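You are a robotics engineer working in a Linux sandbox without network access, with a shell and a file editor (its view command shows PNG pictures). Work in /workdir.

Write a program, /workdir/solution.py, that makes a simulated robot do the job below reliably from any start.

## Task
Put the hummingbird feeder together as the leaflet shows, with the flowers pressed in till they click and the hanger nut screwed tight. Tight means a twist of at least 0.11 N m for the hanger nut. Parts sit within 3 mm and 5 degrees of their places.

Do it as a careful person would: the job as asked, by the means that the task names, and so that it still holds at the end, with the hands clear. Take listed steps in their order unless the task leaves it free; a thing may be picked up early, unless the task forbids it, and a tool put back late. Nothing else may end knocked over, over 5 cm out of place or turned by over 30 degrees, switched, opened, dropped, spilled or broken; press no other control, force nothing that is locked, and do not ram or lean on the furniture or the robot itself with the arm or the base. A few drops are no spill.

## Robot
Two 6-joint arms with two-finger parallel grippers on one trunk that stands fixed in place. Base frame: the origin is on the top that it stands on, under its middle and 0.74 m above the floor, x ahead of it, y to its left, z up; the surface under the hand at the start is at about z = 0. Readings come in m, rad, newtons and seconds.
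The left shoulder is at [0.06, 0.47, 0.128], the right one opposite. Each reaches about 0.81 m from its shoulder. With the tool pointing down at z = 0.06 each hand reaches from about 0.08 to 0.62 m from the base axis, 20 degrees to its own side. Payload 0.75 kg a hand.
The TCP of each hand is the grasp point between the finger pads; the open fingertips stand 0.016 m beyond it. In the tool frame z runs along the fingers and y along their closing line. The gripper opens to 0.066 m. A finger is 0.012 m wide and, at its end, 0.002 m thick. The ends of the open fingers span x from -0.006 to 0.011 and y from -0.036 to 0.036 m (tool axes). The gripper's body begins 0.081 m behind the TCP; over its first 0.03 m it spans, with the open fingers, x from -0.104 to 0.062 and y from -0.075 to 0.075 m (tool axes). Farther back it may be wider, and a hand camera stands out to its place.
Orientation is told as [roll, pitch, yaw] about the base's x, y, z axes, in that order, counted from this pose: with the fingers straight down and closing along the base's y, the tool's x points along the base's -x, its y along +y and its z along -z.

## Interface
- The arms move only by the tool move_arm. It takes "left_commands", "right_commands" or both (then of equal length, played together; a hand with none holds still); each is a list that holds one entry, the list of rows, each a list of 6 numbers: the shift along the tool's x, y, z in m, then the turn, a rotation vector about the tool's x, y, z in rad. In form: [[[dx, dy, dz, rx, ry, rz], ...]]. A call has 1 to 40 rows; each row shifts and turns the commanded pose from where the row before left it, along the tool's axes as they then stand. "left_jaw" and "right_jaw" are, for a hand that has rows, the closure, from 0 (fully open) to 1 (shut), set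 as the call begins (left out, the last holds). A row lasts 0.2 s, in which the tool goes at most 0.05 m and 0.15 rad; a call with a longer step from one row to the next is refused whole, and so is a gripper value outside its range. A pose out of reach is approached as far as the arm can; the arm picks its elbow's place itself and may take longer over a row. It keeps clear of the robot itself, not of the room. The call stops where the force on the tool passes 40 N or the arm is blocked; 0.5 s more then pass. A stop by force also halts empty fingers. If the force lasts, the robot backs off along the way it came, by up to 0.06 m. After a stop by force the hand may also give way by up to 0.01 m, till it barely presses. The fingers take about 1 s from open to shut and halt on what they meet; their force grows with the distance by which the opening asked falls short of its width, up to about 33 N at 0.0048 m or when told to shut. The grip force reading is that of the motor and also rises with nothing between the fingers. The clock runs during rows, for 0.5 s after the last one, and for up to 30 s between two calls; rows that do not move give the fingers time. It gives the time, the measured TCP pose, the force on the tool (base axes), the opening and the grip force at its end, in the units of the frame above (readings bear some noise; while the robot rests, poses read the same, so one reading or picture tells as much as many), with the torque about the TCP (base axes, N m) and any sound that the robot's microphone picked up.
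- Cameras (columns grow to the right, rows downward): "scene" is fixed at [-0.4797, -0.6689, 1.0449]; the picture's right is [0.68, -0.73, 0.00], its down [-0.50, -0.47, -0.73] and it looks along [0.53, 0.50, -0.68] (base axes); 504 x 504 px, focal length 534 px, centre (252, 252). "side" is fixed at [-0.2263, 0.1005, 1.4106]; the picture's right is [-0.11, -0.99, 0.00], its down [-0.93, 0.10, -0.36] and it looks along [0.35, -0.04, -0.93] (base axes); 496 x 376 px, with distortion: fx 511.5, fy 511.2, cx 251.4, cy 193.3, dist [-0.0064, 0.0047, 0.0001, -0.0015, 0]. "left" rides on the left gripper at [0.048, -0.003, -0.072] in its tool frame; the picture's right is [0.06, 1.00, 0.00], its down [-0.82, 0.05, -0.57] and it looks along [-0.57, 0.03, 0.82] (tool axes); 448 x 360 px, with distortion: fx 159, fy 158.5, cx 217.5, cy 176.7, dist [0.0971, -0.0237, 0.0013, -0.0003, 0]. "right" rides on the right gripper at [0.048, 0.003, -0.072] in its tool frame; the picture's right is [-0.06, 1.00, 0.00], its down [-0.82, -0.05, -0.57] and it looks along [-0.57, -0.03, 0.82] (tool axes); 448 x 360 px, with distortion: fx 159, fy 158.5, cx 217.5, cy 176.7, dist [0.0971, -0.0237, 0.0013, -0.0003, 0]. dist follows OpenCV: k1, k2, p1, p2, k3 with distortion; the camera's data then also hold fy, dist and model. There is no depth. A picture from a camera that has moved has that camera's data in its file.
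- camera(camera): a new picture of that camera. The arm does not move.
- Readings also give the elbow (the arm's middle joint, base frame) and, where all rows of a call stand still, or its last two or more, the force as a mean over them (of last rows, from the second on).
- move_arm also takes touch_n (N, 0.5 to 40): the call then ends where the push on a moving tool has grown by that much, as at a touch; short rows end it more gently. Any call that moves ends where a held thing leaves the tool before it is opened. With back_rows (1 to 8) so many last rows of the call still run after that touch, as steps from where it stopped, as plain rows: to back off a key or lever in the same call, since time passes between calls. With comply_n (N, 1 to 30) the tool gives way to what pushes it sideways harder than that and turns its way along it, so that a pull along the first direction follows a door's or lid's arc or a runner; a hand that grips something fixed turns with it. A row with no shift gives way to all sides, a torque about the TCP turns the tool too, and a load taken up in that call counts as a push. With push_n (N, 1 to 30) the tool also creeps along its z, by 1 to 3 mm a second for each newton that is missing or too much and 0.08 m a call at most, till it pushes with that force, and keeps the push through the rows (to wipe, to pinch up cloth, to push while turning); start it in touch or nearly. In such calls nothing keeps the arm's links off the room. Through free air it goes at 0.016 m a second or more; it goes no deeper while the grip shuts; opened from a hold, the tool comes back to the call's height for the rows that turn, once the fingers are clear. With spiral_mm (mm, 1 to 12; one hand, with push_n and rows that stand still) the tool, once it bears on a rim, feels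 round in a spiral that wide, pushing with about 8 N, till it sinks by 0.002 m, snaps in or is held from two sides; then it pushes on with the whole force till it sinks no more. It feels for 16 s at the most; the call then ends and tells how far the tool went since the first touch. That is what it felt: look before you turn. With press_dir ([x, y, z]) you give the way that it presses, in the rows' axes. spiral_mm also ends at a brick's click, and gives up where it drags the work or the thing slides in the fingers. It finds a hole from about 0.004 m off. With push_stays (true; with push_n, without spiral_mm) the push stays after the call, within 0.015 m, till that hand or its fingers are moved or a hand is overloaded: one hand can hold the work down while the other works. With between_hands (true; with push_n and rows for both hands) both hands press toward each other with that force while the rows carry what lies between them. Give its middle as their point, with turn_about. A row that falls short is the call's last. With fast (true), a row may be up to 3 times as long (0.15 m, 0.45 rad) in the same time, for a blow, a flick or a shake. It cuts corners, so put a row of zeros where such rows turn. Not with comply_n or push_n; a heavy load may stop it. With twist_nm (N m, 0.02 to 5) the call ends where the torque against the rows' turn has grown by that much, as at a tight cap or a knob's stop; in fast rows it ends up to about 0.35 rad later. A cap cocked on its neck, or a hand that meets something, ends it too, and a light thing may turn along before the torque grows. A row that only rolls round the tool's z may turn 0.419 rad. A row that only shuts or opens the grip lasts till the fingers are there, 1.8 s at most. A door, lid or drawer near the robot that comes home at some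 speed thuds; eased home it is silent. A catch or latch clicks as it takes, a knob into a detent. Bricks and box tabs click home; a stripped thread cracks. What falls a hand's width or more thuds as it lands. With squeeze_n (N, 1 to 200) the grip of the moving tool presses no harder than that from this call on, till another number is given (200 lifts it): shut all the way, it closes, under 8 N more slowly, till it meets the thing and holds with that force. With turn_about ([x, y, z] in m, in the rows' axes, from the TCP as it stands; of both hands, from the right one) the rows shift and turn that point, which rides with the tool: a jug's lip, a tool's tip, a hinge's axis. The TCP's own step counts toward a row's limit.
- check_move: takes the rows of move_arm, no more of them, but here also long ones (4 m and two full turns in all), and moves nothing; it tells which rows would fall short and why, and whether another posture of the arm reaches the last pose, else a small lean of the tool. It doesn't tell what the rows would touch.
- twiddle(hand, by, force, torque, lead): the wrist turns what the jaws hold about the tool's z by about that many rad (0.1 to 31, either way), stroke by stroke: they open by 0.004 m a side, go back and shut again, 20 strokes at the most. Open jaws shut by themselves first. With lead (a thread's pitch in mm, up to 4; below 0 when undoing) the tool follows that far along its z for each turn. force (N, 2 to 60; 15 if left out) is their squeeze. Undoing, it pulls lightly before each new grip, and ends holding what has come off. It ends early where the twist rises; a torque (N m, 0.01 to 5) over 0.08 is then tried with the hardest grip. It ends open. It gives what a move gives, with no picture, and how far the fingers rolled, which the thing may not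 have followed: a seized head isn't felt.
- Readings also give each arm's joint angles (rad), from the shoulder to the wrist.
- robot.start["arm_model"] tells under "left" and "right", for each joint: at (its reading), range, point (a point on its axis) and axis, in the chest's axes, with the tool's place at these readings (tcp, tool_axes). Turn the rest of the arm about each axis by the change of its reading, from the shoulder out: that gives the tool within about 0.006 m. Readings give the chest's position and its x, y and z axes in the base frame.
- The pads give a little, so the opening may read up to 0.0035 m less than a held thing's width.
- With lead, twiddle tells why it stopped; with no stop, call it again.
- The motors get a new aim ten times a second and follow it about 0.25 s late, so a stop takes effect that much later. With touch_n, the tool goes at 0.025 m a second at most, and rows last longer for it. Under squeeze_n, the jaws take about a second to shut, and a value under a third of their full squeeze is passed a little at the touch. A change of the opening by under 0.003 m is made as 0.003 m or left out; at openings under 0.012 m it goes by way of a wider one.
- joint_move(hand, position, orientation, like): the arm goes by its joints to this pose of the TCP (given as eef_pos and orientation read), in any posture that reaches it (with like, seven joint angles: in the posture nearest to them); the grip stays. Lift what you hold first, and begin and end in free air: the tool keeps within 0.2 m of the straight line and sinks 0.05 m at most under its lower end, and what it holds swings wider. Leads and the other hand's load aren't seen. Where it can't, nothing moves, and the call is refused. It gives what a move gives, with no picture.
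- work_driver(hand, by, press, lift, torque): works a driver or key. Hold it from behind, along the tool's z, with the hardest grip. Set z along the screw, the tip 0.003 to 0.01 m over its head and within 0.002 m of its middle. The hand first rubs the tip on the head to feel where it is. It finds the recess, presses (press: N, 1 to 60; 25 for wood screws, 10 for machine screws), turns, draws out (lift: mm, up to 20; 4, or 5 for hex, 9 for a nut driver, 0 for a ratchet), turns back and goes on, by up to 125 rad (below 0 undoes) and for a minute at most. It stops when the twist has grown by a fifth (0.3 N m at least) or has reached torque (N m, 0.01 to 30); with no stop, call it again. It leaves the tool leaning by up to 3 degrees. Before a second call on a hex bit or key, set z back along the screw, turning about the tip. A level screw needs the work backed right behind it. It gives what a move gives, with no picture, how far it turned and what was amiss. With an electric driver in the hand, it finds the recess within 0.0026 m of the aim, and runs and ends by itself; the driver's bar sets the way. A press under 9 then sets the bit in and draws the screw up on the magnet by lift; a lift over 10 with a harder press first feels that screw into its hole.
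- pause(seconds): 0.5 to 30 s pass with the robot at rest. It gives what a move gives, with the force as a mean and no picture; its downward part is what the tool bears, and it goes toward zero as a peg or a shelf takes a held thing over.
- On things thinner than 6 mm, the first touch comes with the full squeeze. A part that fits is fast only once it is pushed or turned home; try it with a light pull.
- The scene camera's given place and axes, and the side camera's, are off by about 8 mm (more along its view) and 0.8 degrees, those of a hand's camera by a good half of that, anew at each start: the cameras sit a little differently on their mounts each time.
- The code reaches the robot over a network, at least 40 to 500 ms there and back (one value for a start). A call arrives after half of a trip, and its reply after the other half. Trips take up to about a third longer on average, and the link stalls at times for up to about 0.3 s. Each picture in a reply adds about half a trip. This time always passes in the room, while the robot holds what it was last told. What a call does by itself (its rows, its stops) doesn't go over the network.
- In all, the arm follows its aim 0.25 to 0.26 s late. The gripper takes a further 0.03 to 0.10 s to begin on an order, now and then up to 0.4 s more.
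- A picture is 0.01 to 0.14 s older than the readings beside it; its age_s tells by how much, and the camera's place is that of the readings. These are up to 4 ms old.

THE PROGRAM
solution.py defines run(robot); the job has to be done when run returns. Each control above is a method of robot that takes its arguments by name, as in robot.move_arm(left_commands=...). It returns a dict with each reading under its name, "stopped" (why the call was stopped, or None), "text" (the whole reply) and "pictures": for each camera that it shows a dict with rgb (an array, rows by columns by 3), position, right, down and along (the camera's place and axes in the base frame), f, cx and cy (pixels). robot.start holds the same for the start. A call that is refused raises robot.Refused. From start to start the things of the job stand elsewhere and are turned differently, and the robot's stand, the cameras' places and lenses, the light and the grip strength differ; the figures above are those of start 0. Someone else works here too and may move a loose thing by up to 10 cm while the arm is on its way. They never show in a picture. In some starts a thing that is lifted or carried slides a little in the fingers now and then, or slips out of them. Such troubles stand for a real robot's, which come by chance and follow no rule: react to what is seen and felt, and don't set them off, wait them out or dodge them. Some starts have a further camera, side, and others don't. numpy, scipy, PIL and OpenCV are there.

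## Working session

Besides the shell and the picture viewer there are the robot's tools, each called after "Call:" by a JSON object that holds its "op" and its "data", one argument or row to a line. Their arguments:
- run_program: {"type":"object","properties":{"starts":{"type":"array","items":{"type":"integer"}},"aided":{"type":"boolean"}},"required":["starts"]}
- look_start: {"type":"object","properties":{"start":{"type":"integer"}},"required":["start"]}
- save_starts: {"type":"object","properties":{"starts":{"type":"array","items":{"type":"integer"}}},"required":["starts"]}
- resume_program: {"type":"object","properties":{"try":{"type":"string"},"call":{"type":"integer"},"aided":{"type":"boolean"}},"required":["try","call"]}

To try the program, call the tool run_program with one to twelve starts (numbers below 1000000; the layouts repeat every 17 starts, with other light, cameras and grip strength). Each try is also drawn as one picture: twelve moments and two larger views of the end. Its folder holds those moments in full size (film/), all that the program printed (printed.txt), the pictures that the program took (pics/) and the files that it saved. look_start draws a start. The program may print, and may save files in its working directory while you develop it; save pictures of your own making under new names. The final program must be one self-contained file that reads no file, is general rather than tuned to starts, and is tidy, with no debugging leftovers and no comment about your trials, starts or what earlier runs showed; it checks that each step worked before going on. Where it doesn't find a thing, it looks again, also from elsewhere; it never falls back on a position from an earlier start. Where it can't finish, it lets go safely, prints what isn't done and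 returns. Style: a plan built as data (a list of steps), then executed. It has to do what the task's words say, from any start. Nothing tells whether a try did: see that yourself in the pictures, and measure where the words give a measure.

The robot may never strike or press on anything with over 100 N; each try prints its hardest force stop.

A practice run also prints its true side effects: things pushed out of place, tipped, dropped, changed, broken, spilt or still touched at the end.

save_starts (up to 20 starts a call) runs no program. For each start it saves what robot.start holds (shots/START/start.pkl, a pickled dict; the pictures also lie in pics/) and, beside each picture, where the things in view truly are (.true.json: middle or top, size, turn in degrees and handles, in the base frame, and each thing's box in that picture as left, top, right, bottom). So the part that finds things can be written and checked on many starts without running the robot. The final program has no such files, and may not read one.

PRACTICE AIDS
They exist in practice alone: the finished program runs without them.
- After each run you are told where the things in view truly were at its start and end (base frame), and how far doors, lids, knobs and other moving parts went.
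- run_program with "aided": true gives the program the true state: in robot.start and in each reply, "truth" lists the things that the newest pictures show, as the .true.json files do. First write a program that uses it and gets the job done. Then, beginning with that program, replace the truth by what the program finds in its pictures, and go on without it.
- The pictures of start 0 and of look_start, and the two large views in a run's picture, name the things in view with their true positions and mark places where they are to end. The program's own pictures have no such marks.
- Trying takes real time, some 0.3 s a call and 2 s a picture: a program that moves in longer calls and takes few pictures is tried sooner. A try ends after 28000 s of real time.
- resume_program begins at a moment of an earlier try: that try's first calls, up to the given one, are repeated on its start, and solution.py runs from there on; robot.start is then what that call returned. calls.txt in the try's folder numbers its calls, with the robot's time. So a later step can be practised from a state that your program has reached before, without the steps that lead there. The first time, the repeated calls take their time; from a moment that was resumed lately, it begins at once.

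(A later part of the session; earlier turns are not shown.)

```bash
cd /workdir/dev; cat src/90_plan.py src/50_world.py
```

```text
# ---------------------------------------------------------------- the plan

@dataclass
class Step:
    """Something to do, and a test of whether it is done; with no test, it is done once it has gone through."""
    name: str
    do: Callable
    done: Callable = None
    tries: int = 6
    needed: bool = True


def stacking(kind, name):
    return Step(name, lambda job: job.stack(kind), lambda job: job.world[kind].done)


PLAN = [
    Step('find the parts', Job.look_round, tries=2),
    stacking('cover', 'put the cover on the basin'),
    *[Step(f'press in flower {k} of 5', Job.plant, lambda job, k=k: job.planted() >= k) for k in range(1, 6)],
    stacking('tube', 'put the tube into the collar'),
    stacking('stopper', 'put the stopper into the tube'),
    stacking('shade', 'put the rain shade on'),
    Step('move the feeder within reach from above', Job.make_room, tries=2, needed=False),
    stacking('moat', 'put the ant moat on'),
    Step('screw the hanger nut tight', Job.screw, lambda job: job.world['nut'].done),
    Step('look the feeder over', Job.inspect, tries=2, needed=False),
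]


def attempt(action, *arguments):
    """Whether an action goes through without a setback."""
    try:
        action(*arguments)
    except Setback as setback:
        print(f'Setback: {setback}')
        return False
    return True


def carry_out(job, step):
    job.start_afresh()
    for _ in range(step.tries):
        through = attempt(step.do, job)
        if not through:
            any(attempt(job.recover) for _ in range(3))
        if step.done(job) if step.done else through:
            return True
    return False


def run(robot):
    job = Job(robot)
    for k, step in enumerate(PLAN):
        if not carry_out(job, step) and step.needed:
            attempt(job.clear_hands)
            print('Not done:', '; '.join(left.name for left in PLAN[k:] if left.needed))
            return
    astray = [thing.kind for thing in job.world.things if thing.kind != 'basin' and not seated(thing)]
    print(f'Not seen in place: {", ".join(astray)}' if astray else 'The feeder is put together.')
# ---------------------------------------------------------------- what is where

PART_KINDS = ['basin', 'cover', 'shade', 'stopper', 'moat', 'tube', 'nut'] + ['flower'] * 5
PAD = np.array([0.004, 0, 0.011])
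STATES = 2 * 24 + 6 * len(PART_KINDS)
JOINT_PLAY = 0.0008


class Rig:
    """An arm as it truly stands: offsets and play of its joints, and how its camera and its base are seated."""

    def __init__(self, hand, start, first):
        self.hand, self.index = hand, np.arange(first, first + 24)
        self.shoulder = np.round(np.add(start['arm_model'][hand]['point'][1], start['chest position']), 3)
        self.offset, self.play, self.seat, self.base = np.zeros(6), np.zeros(6), pose(), pose(self.shoulder)
        self.lens = Lens(start['pictures'][hand])
        self.q, self.opening = read_joints(start, hand), start[hand + '_grip_width']
        self.mounts, self.shunned = [], []
        self.note_mount(read_tool(start, hand), told_pose(start['pictures'][hand]))

    def note_mount(self, tool, camera):
        self.mounts.append(inv(tool) @ camera)
        mounts = np.array(self.mounts)
        self.mount = pose(np.median(pos(mounts), 0), Rotation.from_matrix(rot(mounts)).mean().as_matrix())

    def shun(self):
        """Notes that a try in the present posture came to nothing."""
        self.shunned.append(self.q.copy())

    def distaste(self, q):
        return sum(np.exp(-(((q - bad) * JOINT_LEVERS) ** 2).sum(-1) / 0.15 ** 2) for bad in self.shunned)

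    def effort(self, q):
        """What counts against a posture: that it is far off, and that it was tried in vain."""
        return 0.5 * np.sqrt(np.linalg.norm((q - self.q) * JOINT_LEVERS, axis=-1)) + self.distaste(q)

    def read(self, tool):
        self.q = solve_joints(self.shoulder, tool, self.q)

    def chain(self, q):
        points, axes, T = linkage(np.zeros(3), q + self.offset)
        return apply(self.base, points), axes @ rot(self.base).T, self.base @ T

    def joints_for(self, T, like=None):
        """The joint readings at which the tool truly has these poses."""
        return solve_joints(np.zeros(3), inv(self.base) @ T, None if like is None else like + self.offset) - self.offset

    def world(self):
        return self.chain(self.q + self.play)[2]

    def eye(self):
        return self.seat @ self.mount

    def camera(self):
        return self.world() @ self.eye()

    def jacobian(self, camera=False):
        points, axes, T = self.chain(self.q + self.play)
        J, joints = np.zeros((6, STATES)), twists(axes, points)
        J[:, self.index] = np.c_[joints, joints, nudges(T, pos(T @ self.seat)) * camera, nudges(pose(), pos(self.base))]
        return J

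    def correct(self, x):
        self.offset, self.play = self.offset + x[:6], self.play + x[6:12]
        self.seat, self.base = nudged(self.seat, x[12:18]), nudged(self.base, x[18:])


class Thing:
    """A part. Its pose is relative to its holder: the table (None), a Rig, or the Thing that it is fitted to."""

    def __init__(self, kind, first):
        self.kind, self.shape, self.index = kind, SHAPES[kind], np.arange(first, first + 6)
        self.holder = self.local = self.match = None
        self.sightings = self.misses = self.tries = 0
        self.done, self.guesses = False, []

    @property
    def known(self):
        return self.local is not None

    @property
    def sure(self):
        return self.known and not self.misses

    @property
    def big(self):
        return self.shape.radius > 0.05

    def frame(self):
        return pose() if self.holder is None else self.holder.world()

    def world(self):
        return self.frame() @ self.local

    def rides(self, other):
        return self.holder is other or isinstance(self.holder, Thing) and self.holder.rides(other)

    def with_riders(self, world):
        return [thing for thing in world.known() if thing is self or thing.rides(self)]

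    def covered(self, world):
        """The height up to which other parts are stacked on this one."""
        return max((pos(t.local)[2] + t.shape.height + 0.003 for t in world.known() if t.holder is self), default=0.0)

    def place(self):
        return apply(self.world(), self.shape.middle)

    def floor(self):
        return apply(self.world(), self.shape.hull)[:, 2].min()

    def jacobian(self):
        J = np.zeros((6, STATES)) if self.holder is None else self.holder.jacobian()
        J[:, self.index] = nudges(self.frame(), pos(self.world()))
        return J

    def correct(self, x):
        if self.known:
            self.local = nudged(self.local, x)

    def slack(self):
        """Covariance of a small move that may have happened unseen."""
        if self.holder is None:
            return table_spread(self.shape, rot(self.local), 0.03 if self.misses and self.kind == 'basin' else 0.003, 0.12)
        if isinstance(self.holder, Rig):
            return pivoted(spread([2 * MM, 1 * MM, 2 * MM], [0.03, 0.08, 0.03]), pos(self.local) - PAD)
        return spread([0.4 * MM, 0.4 * MM, 2 * MM], [0.01, 0.01, 0.1]) if not self.done else spread(0.2 * MM, [0.002, 0.002, 0.1])


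def table_spread(shape, R, shift, spin):
    """Covariance for a part that rests on the table."""
    level = R[2, 2] > 0.98
    lean = 0.001 if level and shape.radius > 0.02 else 0.015 if level else 0.04
    return spread([shift, shift, 0.15 * MM if level else 0.6 * MM], [lean, lean, spin])


class World:
    """A Kalman filter over both arms' errors and all parts' poses."""

    def __init__(self, start):
        self.rigs = {hand: Rig(hand, start, 24 * k) for k, hand in enumerate(HANDS)}
        self.things = [Thing(kind, 48 + 6 * k) for k, kind in enumerate(PART_KINDS)]
        self.fixtures = {}
        rig = np.r_[[0.025, 0.015, 0.015, 0.065, 0.04, 0.04], [JOINT_PLAY] * 6, [0.0045] * 3, [0.008] * 3,
                    [0.009, 0.004, 0.003], [0.006] * 3]
        self.P = np.diag(np.r_[rig, rig, np.zeros(STATES - 48)] ** 2)

    def all_of(self, kind):
        return [thing for thing in self.things if thing.kind == kind]

    def __getitem__(self, kind):
        return self.all_of(kind)[0]

    def known(self):
        return [thing for thing in self.things if thing.known]

    def reset(self, index, covariance):
        self.P[index], self.P[:, index] = 0, 0
        self.P[np.ix_(index, index)] = covariance

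    def loosen(self, thing, covariance):
        self.P[np.ix_(thing.index, thing.index)] += covariance

    def put(self, thing, holder, T, covariance):
        """Gives a part a new holder and a new pose in the base frame."""
        thing.holder, thing.misses, thing.guesses = holder, 0, []
        thing.local = inv(thing.frame()) @ T
        self.reset(thing.index, covariance)

    def lose(self, thing, guesses):
        """Takes a part for lost under where it was; guesses are holders and poses on them where it may have landed."""
        T = thing.shape.resting(thing.place(), turn(2, azimuth(thing.world()[:3, 0])))
        self.put(thing, None, T, table_spread(thing.shape, rot(T), 0.004, 0.1))
        thing.misses, thing.guesses = 1, guesses

    def release(self, thing):
        """Takes a part for lying loose where it is."""
        thing.local, thing.holder = thing.world(), None
        self.reset(thing.index, spread(2 * MM, 0.05))

    def relative(self, rig, thing):
        """A part's pose in a hand camera's frame, and how it changes with the filter's states."""
        camera, T = rig.camera(), thing.world()
        J = thing.jacobian() - rig.jacobian(camera=True)
        return inv(camera) @ T, np.r_[rot(camera).T @ (J[:3] + np.cross(J[3:].T, pos(T)).T), rot(camera).T @ J[3:]]

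    def surprise(self, J, match):
        """How unlikely a match is by the filter's lights, as a squared number of deviations."""
        S = J @ self.P @ J.T + match.blur()
        x = S @ np.linalg.solve(match.H @ S + np.eye(6), match.g)
        return x @ np.linalg.solve(S, x) + (x - match.x) @ match.H @ (x - match.x)

    def update(self, J, H, g, blur):
        PJ = self.P @ J.T
        mix = np.linalg.inv(H @ (J @ PJ + blur) + np.eye(6))
        x = PJ @ mix @ g
        self.P -= PJ @ mix @ H @ PJ.T
        self.P = (self.P + self.P.T) / 2
        for item in list(self.rigs.values()) + self.things:
            item.correct(x[item.index])

    def in_front(self, rig, but=None):
        """The other parts, as seen from a hand's camera."""
        back = inv(rig.camera())
        return [(thing.shape, back @ thing.world()) for thing in self.things if thing.sure and thing is not but]

    def observe(self, rig, data):
        """Takes in a hand camera's picture: follows the known parts, then looks for the others."""
        rig.read(told_pose(data) @ inv(rig.mount))
        rig.play = np.zeros(6)
        self.reset(rig.index[6:12], np.eye(6) * JOINT_PLAY ** 2)
        picture = Picture(data['rgb'], rig.lens, rig.camera())
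        for thing in self.things:
            thing.match = None
        for thing in sorted(self.known(), key=lambda t: (t.misses, -min(t.sightings, 3))):
            self.follow(rig, picture, thing)
        self.discover(rig, picture)
        return picture

    def follow(self, rig, picture, thing):
        guess, J = self.relative(rig, thing)
        centre = apply(guess, thing.shape.middle)
        far = np.linalg.norm(centre)
        if centre[2] < 0.35 * far - thing.shape.size or far > 0.33 + 7 * thing.shape.radius:
            return
        basin, others = self['basin'], self.in_front(rig, thing)
        loose = [thing, basin] if thing.big and thing.holder is basin and basin.match is None else [thing]
        prior = J @ self.P @ J.T + sum(J[:, part.index] @ part.slack() @ J[:, part.index].T for part in loose)
        shape = SHINY_NUT if thing.kind == 'nut' and thing.holder is not None else thing.shape
        match = Match(picture, shape, guess, prior, others).fit()
        may_spin = thing.shape.five and not isinstance(thing.holder, Thing) and abs(axis_of(thing.world())[2]) > 0.9
        if may_spin and match.support > 0.4 and match.spin_support < 0.5:
            spin = match.spin()
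            better = Match(picture, thing.shape, guess @ pose(R=turn(2, spin)), prior, others).fit()
            if better.spin_support > max(match.spin_support + 0.2, 0.5) and better.spun.sum() > 13:
                match, thing.local = better, thing.local @ pose(R=turn(2, spin))
                self.loosen(thing, spread(0, [0, 0, 0.2], rot(thing.local)))
        if match.support < 0.55:
            thing.misses += match.support < 0.4 and match.view > 0.6 and match.count > 14
            return
        if match.view < 0.25 and match.count < 40:
            return
        if self.surprise(J, match) > 20:
            unmoved = Match(picture, shape, match.guess, J @ self.P @ J.T + match.blur(), others).fit()
            if match.support > unmoved.support + 0.12:
                for part in loose:
                    self.loosen(part, 4 * part.slack())
            else:
                match = unmoved
        self.accept(rig, thing, match, J)
        loose[-1].misses = 0

    def accept(self, rig, thing, match, J):
        doubt = max(1, self.surprise(J, match) / 8)
        self.update(J, match.H / doubt, match.g / doubt, match.blur() * doubt)
        thing.match, thing.misses = match, 0
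        thing.sightings += 1

    def identify(self, rig, picture, shape, place, floor, others):
        """Tries the ways in which a part can lie on a level floor about a place; gives the best match."""
        camera = rig.camera()
        axes, matches = np.kron(np.eye(2), rot(camera).T), []

        def attempt(rest, yaw, about, shift, spin):
            R = turn(2, yaw) @ shape.rests[rest]
            prior = axes @ table_spread(shape, R, shift, spin) @ axes.T + spread(1.5 * MM, 0.015)
            match = Match(picture, shape, inv(camera) @ shape.resting(about, R, floor), prior + self.doubt(rig, place), others).fit()
            match.merit = match.judged() * (1, 0.94, 0.92, 0.78)[rest]
            matches.append(match)
            return match

        lying = [rest for rest, R in enumerate(shape.rests) if abs(R[2, 2]) < 0.98]
        for rest, R in enumerate(shape.rests):
            if rest in lying:
                tried = [attempt(rest, yaw, place, 0.3 * shape.radius, 0.3) for yaw in np.arange(8) * np.pi / 4]
                for match in sorted(tried, key=lambda match: -match.merit)[:2]:
                    T = camera @ match.pose
                    attempt(lying[0], azimuth(axis_of(T)), apply(T, shape.middle), 0.15 * shape.radius, 0.2)
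                continue
            first = attempt(rest, 0, place, 0.3 * shape.radius, 0.05)
            if shape.five and first.support > 0.25:
                T = camera @ first.pose
                yaw = azimuth((rot(T) @ turn(2, first.spin()))[:, 0]) - azimuth(R[:, 0])
                attempt(rest, yaw, apply(T, shape.middle), 0.1 * shape.radius, 0.1).merit *= 1.1
            if max(match.merit for match in matches) > 0.8:
                break
        return max(matches, key=lambda match: match.merit)

    def doubt(self, rig, place):
        """Covariance that the arm's errors give to the table under a place, in the camera's frame."""
        camera, J = rig.camera(), rig.jacobian(camera=True)
        J = np.r_[J[:3] + np.cross(J[3:].T, place).T, J[3:]] * np.array([0, 0, 1, 1, 1, 0])[:, None]
        J = np.kron(np.eye(2), rot(camera).T) @ J
        return J @ self.P @ J.T

    def adopt(self, rig, thing, match):
        """Takes a match for a part that lies loose, whatever was known of it before."""
        if thing.kind == 'basin' and thing.known:
            match.renumber(inv(rig.camera()) @ thing.world())
        T = rig.camera() @ match.guess
        self.put(thing, None, T, table_spread(thing.shape, rot(T), 0.1, 0.5))
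        thing.sightings = 0
        self.accept(rig, thing, match, self.relative(rig, thing)[1])

    def recheck(self, rig, picture, thing):
        """Judges anew from close by how a loose part lies."""
        match = self.identify(rig, picture, thing.shape, thing.place(), thing.floor(), self.in_front(rig, thing))
        if match.merit < 0.5 or thing.holder is not None:
            return
        if thing.match is None or (angle_between(axis_of(match.pose), axis_of(thing.match.pose)) > 0.2
                                   and match.merit > thing.match.judged()):
            self.adopt(rig, thing, match)

    def try_guesses(self, rig, picture, thing):
        """Looks for a lost part at the places on the feeder where it may have landed."""
        camera, others, found = rig.camera(), self.in_front(rig, thing), []
        for holder, local in thing.guesses:
            prior = spread([2 * MM, 2 * MM, 3 * MM], [0.08, 0.08, 0.3], rot(camera).T)
            match = Match(picture, thing.shape, inv(camera) @ holder.world() @ local, prior, others).fit()
            if thing.shape.five and match.support > 0.3:
                match = Match(picture, thing.shape, match.pose @ pose(R=turn(2, match.spin())), prior, others).fit()
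            found.append((match.judged(), holder, match))
        merit, holder, match = max(found, key=lambda item: item[0])
        if merit > 0.55:
            self.put(thing, holder, camera @ match.guess, spread([2 * MM, 2 * MM, 4 * MM], [0.1, 0.1, 0.3]))
            self.accept(rig, thing, match, self.relative(rig, thing)[1])

    def discover(self, rig, picture):
        """Looks for parts that are unknown or were missed among the patches of colour that nothing explains."""
        for thing in self.things:
            if not thing.sure and thing.guesses:
                self.try_guesses(rig, picture, thing)
        for kind in dict.fromkeys(thing.kind for thing in self.things if not thing.sure and thing.holder is None):
            shape = SHAPES[kind]
            for place, floor in self.patches(rig, picture, shape):
                wanted = [thing for thing in self.all_of(kind) if not thing.sure and thing.holder is None]
                if not wanted or any(np.linalg.norm(t.place() - place) < 0.7 * shape.radius for t in self.all_of(kind) if t.sure):
                    continue
                match = self.identify(rig, picture, shape, place, floor, self.in_front(rig))
                if match.merit < 0.55:
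                    continue
                self.adopt(rig, min(wanted, key=lambda t: np.linalg.norm(t.place() - place) if t.known else 0.04), match)

    def floors(self, shape):
        """The levels on which a part may lie, from the top down, each with a test of whether a place is over it."""
        cover = self['cover']
        if cover.known and shape.radius < 0.025 and cover.holder is self['basin']:
            centre = apply(cover.world(), UP * PLATE)
            yield centre[2], lambda place: np.linalg.norm((place - centre)[:2]) < cover.shape.radius
        yield 0.0, on_table

    def patches(self, rig, picture, shape):
        """Places and floors under unexplained patches of a shape's colour and of about its size."""
        camera, lens = rig.camera(), rig.lens
        mask = ((picture.maps[shape.colour] > 0.4) & (picture.blocked == 0)).astype(np.uint8)
        for other, at in self.in_front(rig):
            if other.colour == shape.colour or {other.colour, shape.colour} in ({WHITE, CLEAR}, {YELLOW, BRASS}):
                blank(mask, lens, apply(at, other.hull[other.hull[:, 2] < 0.1]))
            if other.height > 0.1:
                blank(mask, lens, apply(at, np.concatenate([5 * MM * COMPASS + UP * z for z in np.arange(0.02, 0.21, 0.02)])))
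        for name, fixture in self.fixtures.items():
            if name == 'leaflet' or shape.colour in (WHITE, CLEAR):
                blank(mask, lens, apply(inv(camera), fixture.outline()))
        mask = cv2.morphologyEx(cv2.morphologyEx(mask, cv2.MORPH_CLOSE, disc(3)), cv2.MORPH_OPEN, disc(3))
        _, labels, stats, centres = cv2.connectedComponentsWithStats(mask)
        places = []
        for label in 1 + np.argsort(-stats[1:, 4])[:25]:
            area, level = stats[label, 4], min(shape.middle[2], 0.02) if shape.five else shape.middle[2]
            for floor, over in self.floors(shape):
                place = at_height(camera, lens.rays(centres[label]), floor + level)
                if over(place):
                    break
            if area < 25 or not over(place) or np.linalg.norm(place - pos(camera)) > 0.35 + 6 * shape.radius:
                continue
            hull = apply(inv(camera), shape.hull[shape.hull[:, 2] < 0.1] + place - UP * level)
            share = area / cv2.contourArea(cv2.convexHull(np.float32(lens.project(hull))))
            if 0.25 < share < 1.8 and picture.toned(shape.colour, labels == label):
                places.append((place, floor))
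        return places[:7]


def blank(mask, lens, points):
    """Clears what the hull of some points in the camera's frame covers of a mask."""
    points = points[points[:, 2] > 0.2 * np.linalg.norm(points, axis=1)]
    if len(points) > 2:
        hull = cv2.convexHull(np.int32(np.round(lens.project(points))))
        cv2.fillConvexPoly(mask, hull, 0)
        cv2.polylines(mask, [hull], True, 0, 3)
```

```bash
cd /workdir/dev; cat src/80_grasps.py src/75_survey.py src/31_shapes.py
```

```text
# ---------------------------------------------------------------- choosing grasps

SPINS, LEANS = np.arange(30) * 12 * DEG, np.arange(-30, 30) * 6 * DEG
STAND_OFF, LIFT = 0.045, 0.045
ROD_TOP, THREAD = SHAPES['basin'].height, 0.018
NUT_HOME, PITCH = 0.182, 0.001
EASY = 2.45


@dataclass
class Fit:
    """How a part is gripped and fitted, in m along its axis: the height of the grip, of its seat and of its bore's
    mouth, and how deep it plugs into the part below. In degrees: the hand's leans from that axis, and the tilt at
    which the part is set down halfway when it has to be turned over."""
    grip: float
    width: float
    seat: float = 0.0
    mouth: float = 0.0
    plug: float = 0.0
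    leans: tuple = (-56, 48)
    halfway: float = 90


FITS = {
    'basin': Fit(0.187, 0.005),
    'cover': Fit(0.023, 0.056, seat=0.0199, mouth=0.0073, plug=0.0073, leans=(-50, 50)),
    'flower': Fit(0.0215, 0.0255, seat=0.0009, plug=0.012, leans=(-120, 120), halfway=84),
    'tube': Fit(0.062, 0.05, seat=0.0315, plug=0.015),
    'stopper': Fit(0.012, 0.054, seat=0.1092, plug=0.0075, halfway=78),
    'shade': Fit(0.033, 0.0273, seat=0.119, mouth=0.007, leans=(-50, 50)),
    'moat': Fit(0.012, 0.0435, seat=0.16),
    'nut': Fit(0.01, 0.0277, seat=0.1878, plug=0.007, leans=(-1, 1)),
}


def tilt_of(T):
    return angle_between(axis_of(T), UP)


def squared(thing):
    """A loose part's pose, as upright or upside down as it is meant, or else with its y level."""
    T, tilt = thing.world(), tilt_of(thing.world())
    if np.sin(tilt) > 0.4:
        return pose(pos(T), turn(2, azimuth(axis_of(T))) @ turn(1, tilt))
    return pose(pos(T), swing(axis_of(T), UP * np.sign(np.cos(tilt))) @ rot(T))


def gripping(kind, frames, covered=0.0):
    """The tool's poses, by frame of the part and by lean from its axis; the fingertips stay off what it lies on,
    and above the height up to which it is covered."""
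    R = rot(frames)[:, None] @ tool_axes(0, LEANS)
    tools = pose(apply(frames, UP * FITS[kind].grip)[:, None] - R @ (PAD * [kind != 'nut', 1, 1]), R)
    lowest = apply(tools, FINGER_ENDS)[..., 2].min(-1)
    floor = apply(frames, SHAPES[kind].hull)[..., 2].min(-1) + covered
    floor += np.where(floor > 0.01, 0.0028, 0.0015)
    return shifted(tools, UP * np.maximum(floor[:, None] - lowest, 0)[..., None])


def spun(T):
    return T @ pose(R=turn(2, SPINS))


def backed(T, by=STAND_OFF):
    return T @ pose(-UP * by)


def opening_for(kind, play=0.012):
    return min(FITS[kind].width + play, FULL_OPENING)


def widest_opening(space, kind, T):
    """How far the fingers can open for a part on their way to a pose."""
    path = np.array([backed(T, by) for by in (0, 0.015, 0.03)])
    openings = [opening_for(kind, play) for play in (0.022, 0.017)]
    return next((wide for wide in openings if space.room(path, finger_balls(wide), table=False).min() > 0.004), opening_for(kind))


def rate(space, tools, heights, opening, usable=True, margin=1.0):
    """How good tool poses are to come down to from these heights and to back out of: up to 3, or -inf if they won't do.
    A camera under the fingers sees the work edge on, which counts against a pose."""
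    pitch = np.arctan2(tools[..., 2, 0], -tools[..., 2, 2])
    usable = usable & (np.abs(tools[..., 2, 1]) < 0.35 - 0.2 * margin) & (np.abs(pitch) < (68 - 11 * margin) * DEG)
    merit = np.full(usable.shape, -np.inf)
    T = tools[usable]
    path = np.stack([backed(T), T] + [shifted(T, UP * height) for height in heights], 1)
    q = space.rig.joints_for(path)
    reached = in_range(q, 0.04 * margin - 0.01).all(1) & (np.abs(np.diff(q, axis=1)) < 1.2).all((1, 2))
    usable[usable], q, path = reached, q[reached], path[reached]
    if len(q):
        body, fingers = space.arm_room(q).min(1), space.room(path, finger_balls(opening), table=False).min(1)
        ease = ramp(np.minimum(q - JOINT_LOW, JOINT_HIGH - q).min(1), 0, [0.3, 0.3, 0.4, 0.2, 0.5, 0.2]).prod(-1)
        merit[usable] = np.where((body > 0.006 * margin) & (fingers > 0.004 * margin),
                                 ramp(body, 0, 0.02) ** 0.5 + ramp(fingers, 0, 0.014) ** 0.5 + ease ** 0.5, -np.inf)
    return merit - 0.6 * ramp(-pitch, 0, 50 * DEG)


@dataclass
class Seat:
    """Poses in which a part may be let go, and how far above them it starts to come down."""
    frames: np.ndarray
    rise: float
    final: bool = True

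    def rate(self, space, kind, tools, usable=True, margin=1.0):
        heights = np.linspace(0, self.rise, 2 + int(self.rise / 0.035))[1:]
        return rate(space, tools, heights, opening_for(kind), usable, margin)

    def merits(self, world, rig, thing):
        """The merits of putting a part here, by the spin and the lean of its grasp; the cover keeps its turn to the basin."""
        low, high = np.array(FITS[thing.kind].leans) * DEG
        merit = self.rate(Space(world, rig, [thing], parked=True), thing.kind, gripping(thing.kind, self.frames),
                          (LEANS > low) & (LEANS < high) | (not self.final))
        period = len(SPINS) // 5 if thing.kind == 'cover' and self.final else 1
        return np.tile(merit.reshape(-1, period, len(LEANS)).max(0), (len(SPINS) // period, 1))


@dataclass
class Shift:
    """A move of the whole feeder, hung from its rod: a shift over the table and a turn."""
    by: np.ndarray
    spin: float
    rise = 0.02

    def motions(self, centre, shares):
        return pose(centre + shares * self.by, turn(2, shares[:, 0] * self.spin)) @ pose(-centre)

    def merits(self, world, rig, basin):
        motions = self.motions(basin.place(), np.linspace(0, 1, 7)[:, None])
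        tools = motions[:, None, None] @ gripping('basin', spun(squared(basin)), basin.covered(world))
        smooth = (np.abs(np.diff(rig.joints_for(tools), axis=0)) < 0.9).all((0, -1))
        space = Space(world, rig, basin.with_riders(world), parked=True)
        room = space.room(motions @ basin.world(), filling(basin.shape), table=False)
        free = room.min() > min(room[0] - 0.002, 0.015)
        return rate(space, tools, [self.rise], opening_for('basin'), smooth & free).min(0)


def pick_merits(world, rig, thing, frame):
    """The tool's poses for taking a part that lies in this frame, by spin and lean, and their merits."""
    tools = gripping(thing.kind, spun(frame), thing.covered(world))
    return tools, rate(Space(world, rig, [thing], parked=True), tools, [LIFT], opening_for(thing.kind))


def best_pick(world, thing, seat):
    """The merit, the hand and the tool's pose that take a part to a seat in one go, if any; near at hand is better."""
    best = (-np.inf, None, None)
    for hand, rig in world.rigs.items():
        tools, picks = pick_merits(world, rig, thing, squared(thing))
        if np.isfinite(picks).any():
            merit = picks + seat.merits(world, rig, thing) - rig.effort(rig.joints_for(backed(tools)))
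            if merit.max() > best[0]:
                best = merit.max(), hand, tools[np.unravel_index(merit.argmax(), merit.shape)]
    return best


def free_spots(world, thing, count=10):
    """Roomy places on the table, well apart from each other."""
    P = level_grid([0.1, -0.42], [0.52, 0.43], 0.02, 0.012).reshape(-1, 3)
    space = Space(world, world.rigs['left'], [thing], parked=True)
    room = np.minimum.reduce([space.gap(P + thing.shape.radius * side, table=False) for side in COMPASS])
    spots = []
    for k in np.argsort(-np.minimum(room, 0.05) + 0.05 * np.linalg.norm(P - [0.25, 0, 0], axis=1)):
        if room[k] > 0.018 and all(np.linalg.norm(P[k] - spot) > 0.07 for spot in spots):
            spots.append(P[k])
    return spots[:count]


def best_stopover(world, thing, seat):
    """The first of the fewest seats on the table by way of which a part gets turned upright and into the right hand."""
    shape, rigs = thing.shape, world.rigs.values()
    if not any(np.isfinite(pick_merits(world, rig, thing, squared(thing))[1]).any() for rig in rigs):
        raise Setback(f'the {thing.kind} has no room for the fingers')
    ways = [np.eye(3)]
    if tilt_of(thing.world()) > 25 * DEG:
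        ways += list(turn(2, SPINS[::5]) @ turn(1, FITS[thing.kind].halfway * DEG))
    stops = [(Seat(spun(shape.resting(spot, R)), LIFT, final=False), shape.resting(spot, shape.settled(R)))
             for spot in free_spots(world, thing) for R in ways]
    picks = np.array([[pick_merits(world, rig, thing, frame)[1].max(0) for rig in rigs] for frame in [squared(thing)] + [s[1] for s in stops]])
    puts = np.array([[end.merits(world, rig, thing).max(0) for rig in rigs] for end in [seat] + [s[0] for s in stops]])
    hop = (picks[:, None] + puts).max((2, 3)) - 8
    onward = hop[1:, 0]
    for _ in range(2):
        onward = np.maximum(onward, (hop[1:, 1:] + onward).max(1, initial=-np.inf))
    total = hop[0, 1:] + onward
    if not np.isfinite(total).any():
        raise Setback(f'no grasp takes the {thing.kind} to its place')
    return stops[total.argmax()][0]


def seat_of(world, kind):
    """Where a part goes on the feeder."""
    if kind == 'flower':
        cover = world['cover'].world()
        holes = [cover @ pose(np.r_[hole * MM, FITS[kind].seat]) for hole in fivefold(48)]
        taken = [pos(flower.world()) for flower in world.all_of(kind) if flower.holder is world['cover']]
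        return Seat(np.concatenate([spun(T) for T in holes if all(np.linalg.norm(pos(T) - p) > 0.02 for p in taken)]), 0.027)
    height = FITS[kind].seat
    return Seat(spun(world['basin'].world() @ pose(UP * height, turn(2, -FIFTH / 4))), ROD_TOP + 0.012 - height)


def seat_under(world, thing):
    """The pose that a held part will have in the seat that it hangs over."""
    frames, T = seat_of(world, thing.kind).frames, thing.world()
    return frames[np.argmin(np.linalg.norm((pos(frames) - pos(T))[:, :2], axis=1) - 0.01 * frames[:, :3, 0] @ T[:3, 0])]


def rims(kind):
    """The heights over its seat at which a part can catch on its way down: the rod's tip and shoulder, and the last rim."""
    fit = FITS[kind]
    rod = [ROD_TOP - fit.mouth - fit.seat - less for less in (0, THREAD)] if kind not in ('flower', 'tube', 'nut') else []
    return rod + [fit.plug] * (fit.plug > 0)


def seated(thing):
    """Whether a part is down in its seat, by what was felt and seen of it."""
    seat = NUT_HOME if thing.kind == 'nut' else FITS[thing.kind].seat
    return isinstance(thing.holder, Thing) and abs(pos(thing.local)[2] - seat) < 0.0035 and tilt_of(thing.local) < 6 * DEG


def on_rod(world, thing):
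    return np.linalg.norm((pos(thing.world()) - pos(world['basin'].world()))[:2]) < 0.012 and thing.kind not in ('basin', 'flower')


def landings(world, thing):
    """The holders and the poses on them in which a part that has slipped may have stayed on the feeder."""
    holder = world['cover' if thing.kind == 'flower' else 'basin']
    if thing is holder or np.linalg.norm((thing.place() - holder.place())[:2]) > 0.1:
        return []
    seats = inv(holder.world()) @ seat_of(world, thing.kind).frames[::len(SPINS)]
    return [(holder, shifted(seat, UP * height)) for seat in seats for height in [0] + rims(thing.kind)[-2:]]


def spare_seat(world, thing):
    """Places on the table for a part that is held, upright or as it hangs."""
    ways = [np.eye(3), rot(squared(thing))]
    return Seat(np.array([thing.shape.resting(spot, turn(2, spin) @ R) for R in ways for spot in free_spots(world, thing, 5)
                          for spin in SPINS[::2]]), LIFT, final=False)


def view_joints(space, point, far):
    """Free joint angles from which a hand's camera sees a point, at about a distance, over its fingers."""
    rig = space.rig
    R = np.concatenate([tool_axes(SPINS[::2], pitch * DEG) for pitch in (-20, 5, 30)])
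    q = rig.joints_for(pose(point - R @ apply(rig.eye(), unit(np.array([0, -0.35, 1])) * far), R))
    q = q[in_range(q, 0.08)]
    return q[space.clearance(q, finger_balls(FULL_OPENING)) > 0.025]


def best_shift(world, thing, enough):
    """A move of the feeder that makes a part and its seat easy to reach, unless their merit is enough as it stands."""
    basin, at, rigs = world['basin'], world['basin'].local, world.rigs.values()

    def ease(shift):
        basin.local = shift.motions(pos(at), np.ones((1, 1)))[0] @ at
        picks = np.array([pick_merits(world, rig, thing, squared(thing))[1].max() for rig in rigs])
        puts = np.array([seat_of(world, thing.kind).merits(world, rig, thing).max() for rig in rigs])
        basin.local = at
        return (puts - np.clip(2.5 - picks, 0, 0.7) * (thing.kind != 'nut')).max() if np.isfinite(picks).any() else -np.inf

    now = ease(Shift(np.zeros(3), 0))
    if now > enough:
        return None
    shifts = [Shift(np.zeros(3), spin * DEG) for spin in (72, -72, 105, -105, 40, -40) if thing.kind == 'flower']
    shifts += [Shift(far * heading(way), 0) for far in (0.025, 0.045, 0.07, 0.1, 0.14) for way in np.arange(2, 11) * 30 * DEG]
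    best = max(now + 0.2, 0), None
    for shift in shifts:
        merit = ease(shift)
        if merit > best[0] and best_pick(world, basin, shift)[0] > 3.3:
            best = merit, shift
            if merit > EASY + 0.1 * (thing.kind == 'nut'):
                break
    return best[1]
# ---------------------------------------------------------------- looking round

# Poses of the right hand (x, y, z in m; yaw, pitch, roll in degrees), mirrored for the left.
SURVEY = [(0.30, -0.10, 0.27, 25, 0, 0), (0.24, -0.13, 0.26, 150, 10, 15), (0.17, -0.27, 0.24, 185, 5, -10),
          (0.27, -0.43, 0.24, 95, 20, 25), (0.40, -0.40, 0.25, 15, 0, -20), (0.42, -0.27, 0.27, -60, 25, 20),
          (0.30, -0.22, 0.25, -95, 30, 0), (0.33, -0.24, 0.25, 40, -10, 20)]
CELL = 0.003
RACK, LEAFLET, LEAFLET_LEAN = (0.056, 0.226, 0.022), (0.193, 0.42, 0.265), 23 * DEG


def survey_joints(rig):
    side = 1 if rig.hand == 'right' else -1
    x, y, z, yaw, pitch, roll = np.array(SURVEY).T
    R = turn(2, side * yaw * DEG) @ turn(0, side * roll * DEG) @ tool_axes(0, pitch * DEG)
    return solve_joints(rig.shoulder, pose(np.c_[x, side * y, z], R))


def level_grid(low, high, step, z=0.0):
    return np.stack(np.meshgrid(*(np.arange(a, b, step) for a, b in zip(low, high)), [z], indexing='ij'), -1)[:, :, 0]


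def top_view(world, views, z):
    """The points of a level plane, and how pale they look on the whole where no part stands."""
    P = level_grid(TABLE_LOW, TABLE_HIGH, CELL, z)
    total, weights = np.zeros((2,) + P.shape[:2])
    for camera, picture in views:
        C = apply(inv(camera), P)
        uv = picture.lens.project(C)
        weight = picture.free(uv) / (C * C).sum(-1)
        total, weights = total + weight * sample(np.float32(ramp(picture.pale, 0, 0.2)), uv), weights + weight
    for place, radius in [(t.place(), t.shape.radius + 0.006) for t in world.known()] + [(np.zeros(3), 0.07)]:
        total[np.linalg.norm((P - place)[..., :2], axis=-1) < radius] = 0
    return P, np.float32(total / (weights + 1e-9))


def best_patch(P, pale, size, yaws, open_behind=False):
    """The pose at which a pale rectangle stands out best from what is round it, and how well it does."""
    offsets, found = level_grid([-0.252] * 2, [0.2535] * 2, CELL), []
    for yaw in yaws:
        X = offsets @ turn(2, yaw)
        beyond = np.abs(X[..., :2]) - np.array(size[:2]) / 2
        out = beyond.max(-1)
        inside, ring = out < 0, (out > 0.004) & (out < 0.022) & ~(open_behind & (X[..., 0] > 0))
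        sides, ends = ring & (beyond[..., 1] < 0), ring & (beyond[..., 0] < 0)
        kernel = inside / inside.sum() - 0.75 * sides / sides.sum() - 0.25 * ends / ends.sum()
        score = cv2.filter2D(pale, -1, np.float32(kernel), borderType=cv2.BORDER_CONSTANT)
        found.append((score.max(), pose(P.reshape(-1, 3)[score.argmax()] * [1, 1, 0], turn(2, yaw))))
    return max(found, key=lambda item: item[0])


def find_fixtures(world, views):
    """Finds the leaflet by its foot and the rack by its top."""
    score, T = best_patch(*top_view(world, views, 0.0), (0.03, LEAFLET[1]), np.arange(-40, 41, 1.5) * DEG, open_behind=True)
    if score > 0.15:
        world.fixtures['leaflet'] = Fixture(T @ pose([LEAFLET[0] / 2 - 0.015, 0, 0]), *LEAFLET, LEAFLET_LEAN)
    P, pale = top_view(world, views, RACK[2])
    pale[(np.abs(P[..., 1]) > 0.54) | (P[..., 0] > 0.62) | (P[..., 0] < 0.03)] = 0
    for fixture in world.fixtures.values():
        pale[fixture.distance(P) < 0.03] = 0
    score, T = best_patch(P, pale, RACK, np.arange(-90, 90, 2) * DEG)
    if score > 0.15:
        world.fixtures['rack'] = Fixture(T, *RACK)
AXIS = (0, 0)
NUT_BODY = [(0, 0), (13.8, 0), (13.9, 15.6), (12, 18.5), (0, 18.5)]
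SHAPES = {
    'basin': Shape(RED, [
        (AXIS, [(0, 0), (66, 0), (67.4, 2.5), (67.7, 27.2), (64, 27), (64, 4), (7.7, 4), (7.7, 20), (5.5, 23), (0, 23)], RED),
        (AXIS, hoop(89.8, 17.1, 3.1), RED),
        (AXIS, [(0, 23), (2.8, 23), (2.8, 193.6), (2, 194.8), (0, 194.8)], BRASS)],
        bars=[(*a, 17.2, *b, 17.2, 2.9) for a, b in zip(fivefold(71), fivefold(84))], rests=[0], five=True),
    'cover': Shape(RED, [
        (AXIS, [(3.85, 7.3), (58, 7.3), (58, 0), (63, 0), (63, 7.3), (68.7, 7.3), (68.5, 12.5), (28.1, 13), (27.8, 26.6),
                (26.2, 27), (26.2, 13), (3.85, 13)], RED)],
        marks=[(c, 4.25, 13, HOLE, RED) for c in fivefold(48)] + [(AXIS, 3.85, 13, HOLE, RED)], rests=[0, 180], five=True),
    'tube': Shape(CLEAR, [(AXIS, [(22, 0), (24.7, 0), (25.1, 85.2), (22, 85.2)], CLEAR)], rests=[0, 90]),
    'stopper': Shape(WHITE, [(AXIS, [(3.65, 0), (21.5, 0), (21.5, 7.5), (27, 7.5), (27.05, 17), (3.65, 17)], WHITE)],
                     marks=[(AXIS, 3.65, 17, HOLE, WHITE)], rests=[0, 180]),
    'shade': Shape(GREEN, [
        (AXIS, [(3.65, 7), (12, 7), (12, 15), (75.1, 0.6), (75.1, 3.1), (45, 13.6), (13.6, 21.5), (13.7, 41.1), (3.65, 41.1)],
         GREEN)],
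        marks=[(AXIS, 3.65, 41.1, HOLE, GREEN)], rests=[0]),
    'moat': Shape(BLUE, [
        (AXIS, [(3.65, 0), (21.2, 0), (21.9, 19.3), (19, 19.3), (19, 3), (7.4, 3), (7.7, 22.1), (3.65, 22.1)], BLUE)],
        marks=[(AXIS, 3.65, 22.1, HOLE, BLUE)], rests=[0, 90, 180]),
    'flower': Shape(YELLOW, [(c, [(0, 16.4), (5.65, 16.4), (5.78, 24.6), (0, 24.6)], YELLOW) for c in fivefold(8)] + [
        (AXIS, [(0, 0), (2.5, 0), (3.6, 1.8), (3.6, 11.8), (8, 11.8), (8.1, 16.6), (5, 24.5), (0, 24.5)], YELLOW)],
        marks=[(AXIS, 4.7, 25, OUTLINE, WHITE)], rests=[0, 60, 180, 90], five=True),
    'nut': Shape(BRASS, [(AXIS, NUT_BODY, BRASS)], loose=[(0, 18), (7, 20), (10, 27), (7, 35), (0, 37)], rests=[90, 0]),
}
# Off the table the nut mirrors what is round it, so that only its edges tell.
SHINY_NUT = Shape(MIRROR, [(AXIS, NUT_BODY, MIRROR)], marks=[(AXIS, *rim, OUTLINE, MIRROR) for rim in NUT_BODY[2:4]],
                  loose=[(0, 21), (5, 24), (5, 31), (0, 34)])
PLATE = 0.013
COLLAR = Shape(RED, [(AXIS, [(26.2, 0), (28.6, 0), (28.6, 27), (26.2, 27)], RED)])
```

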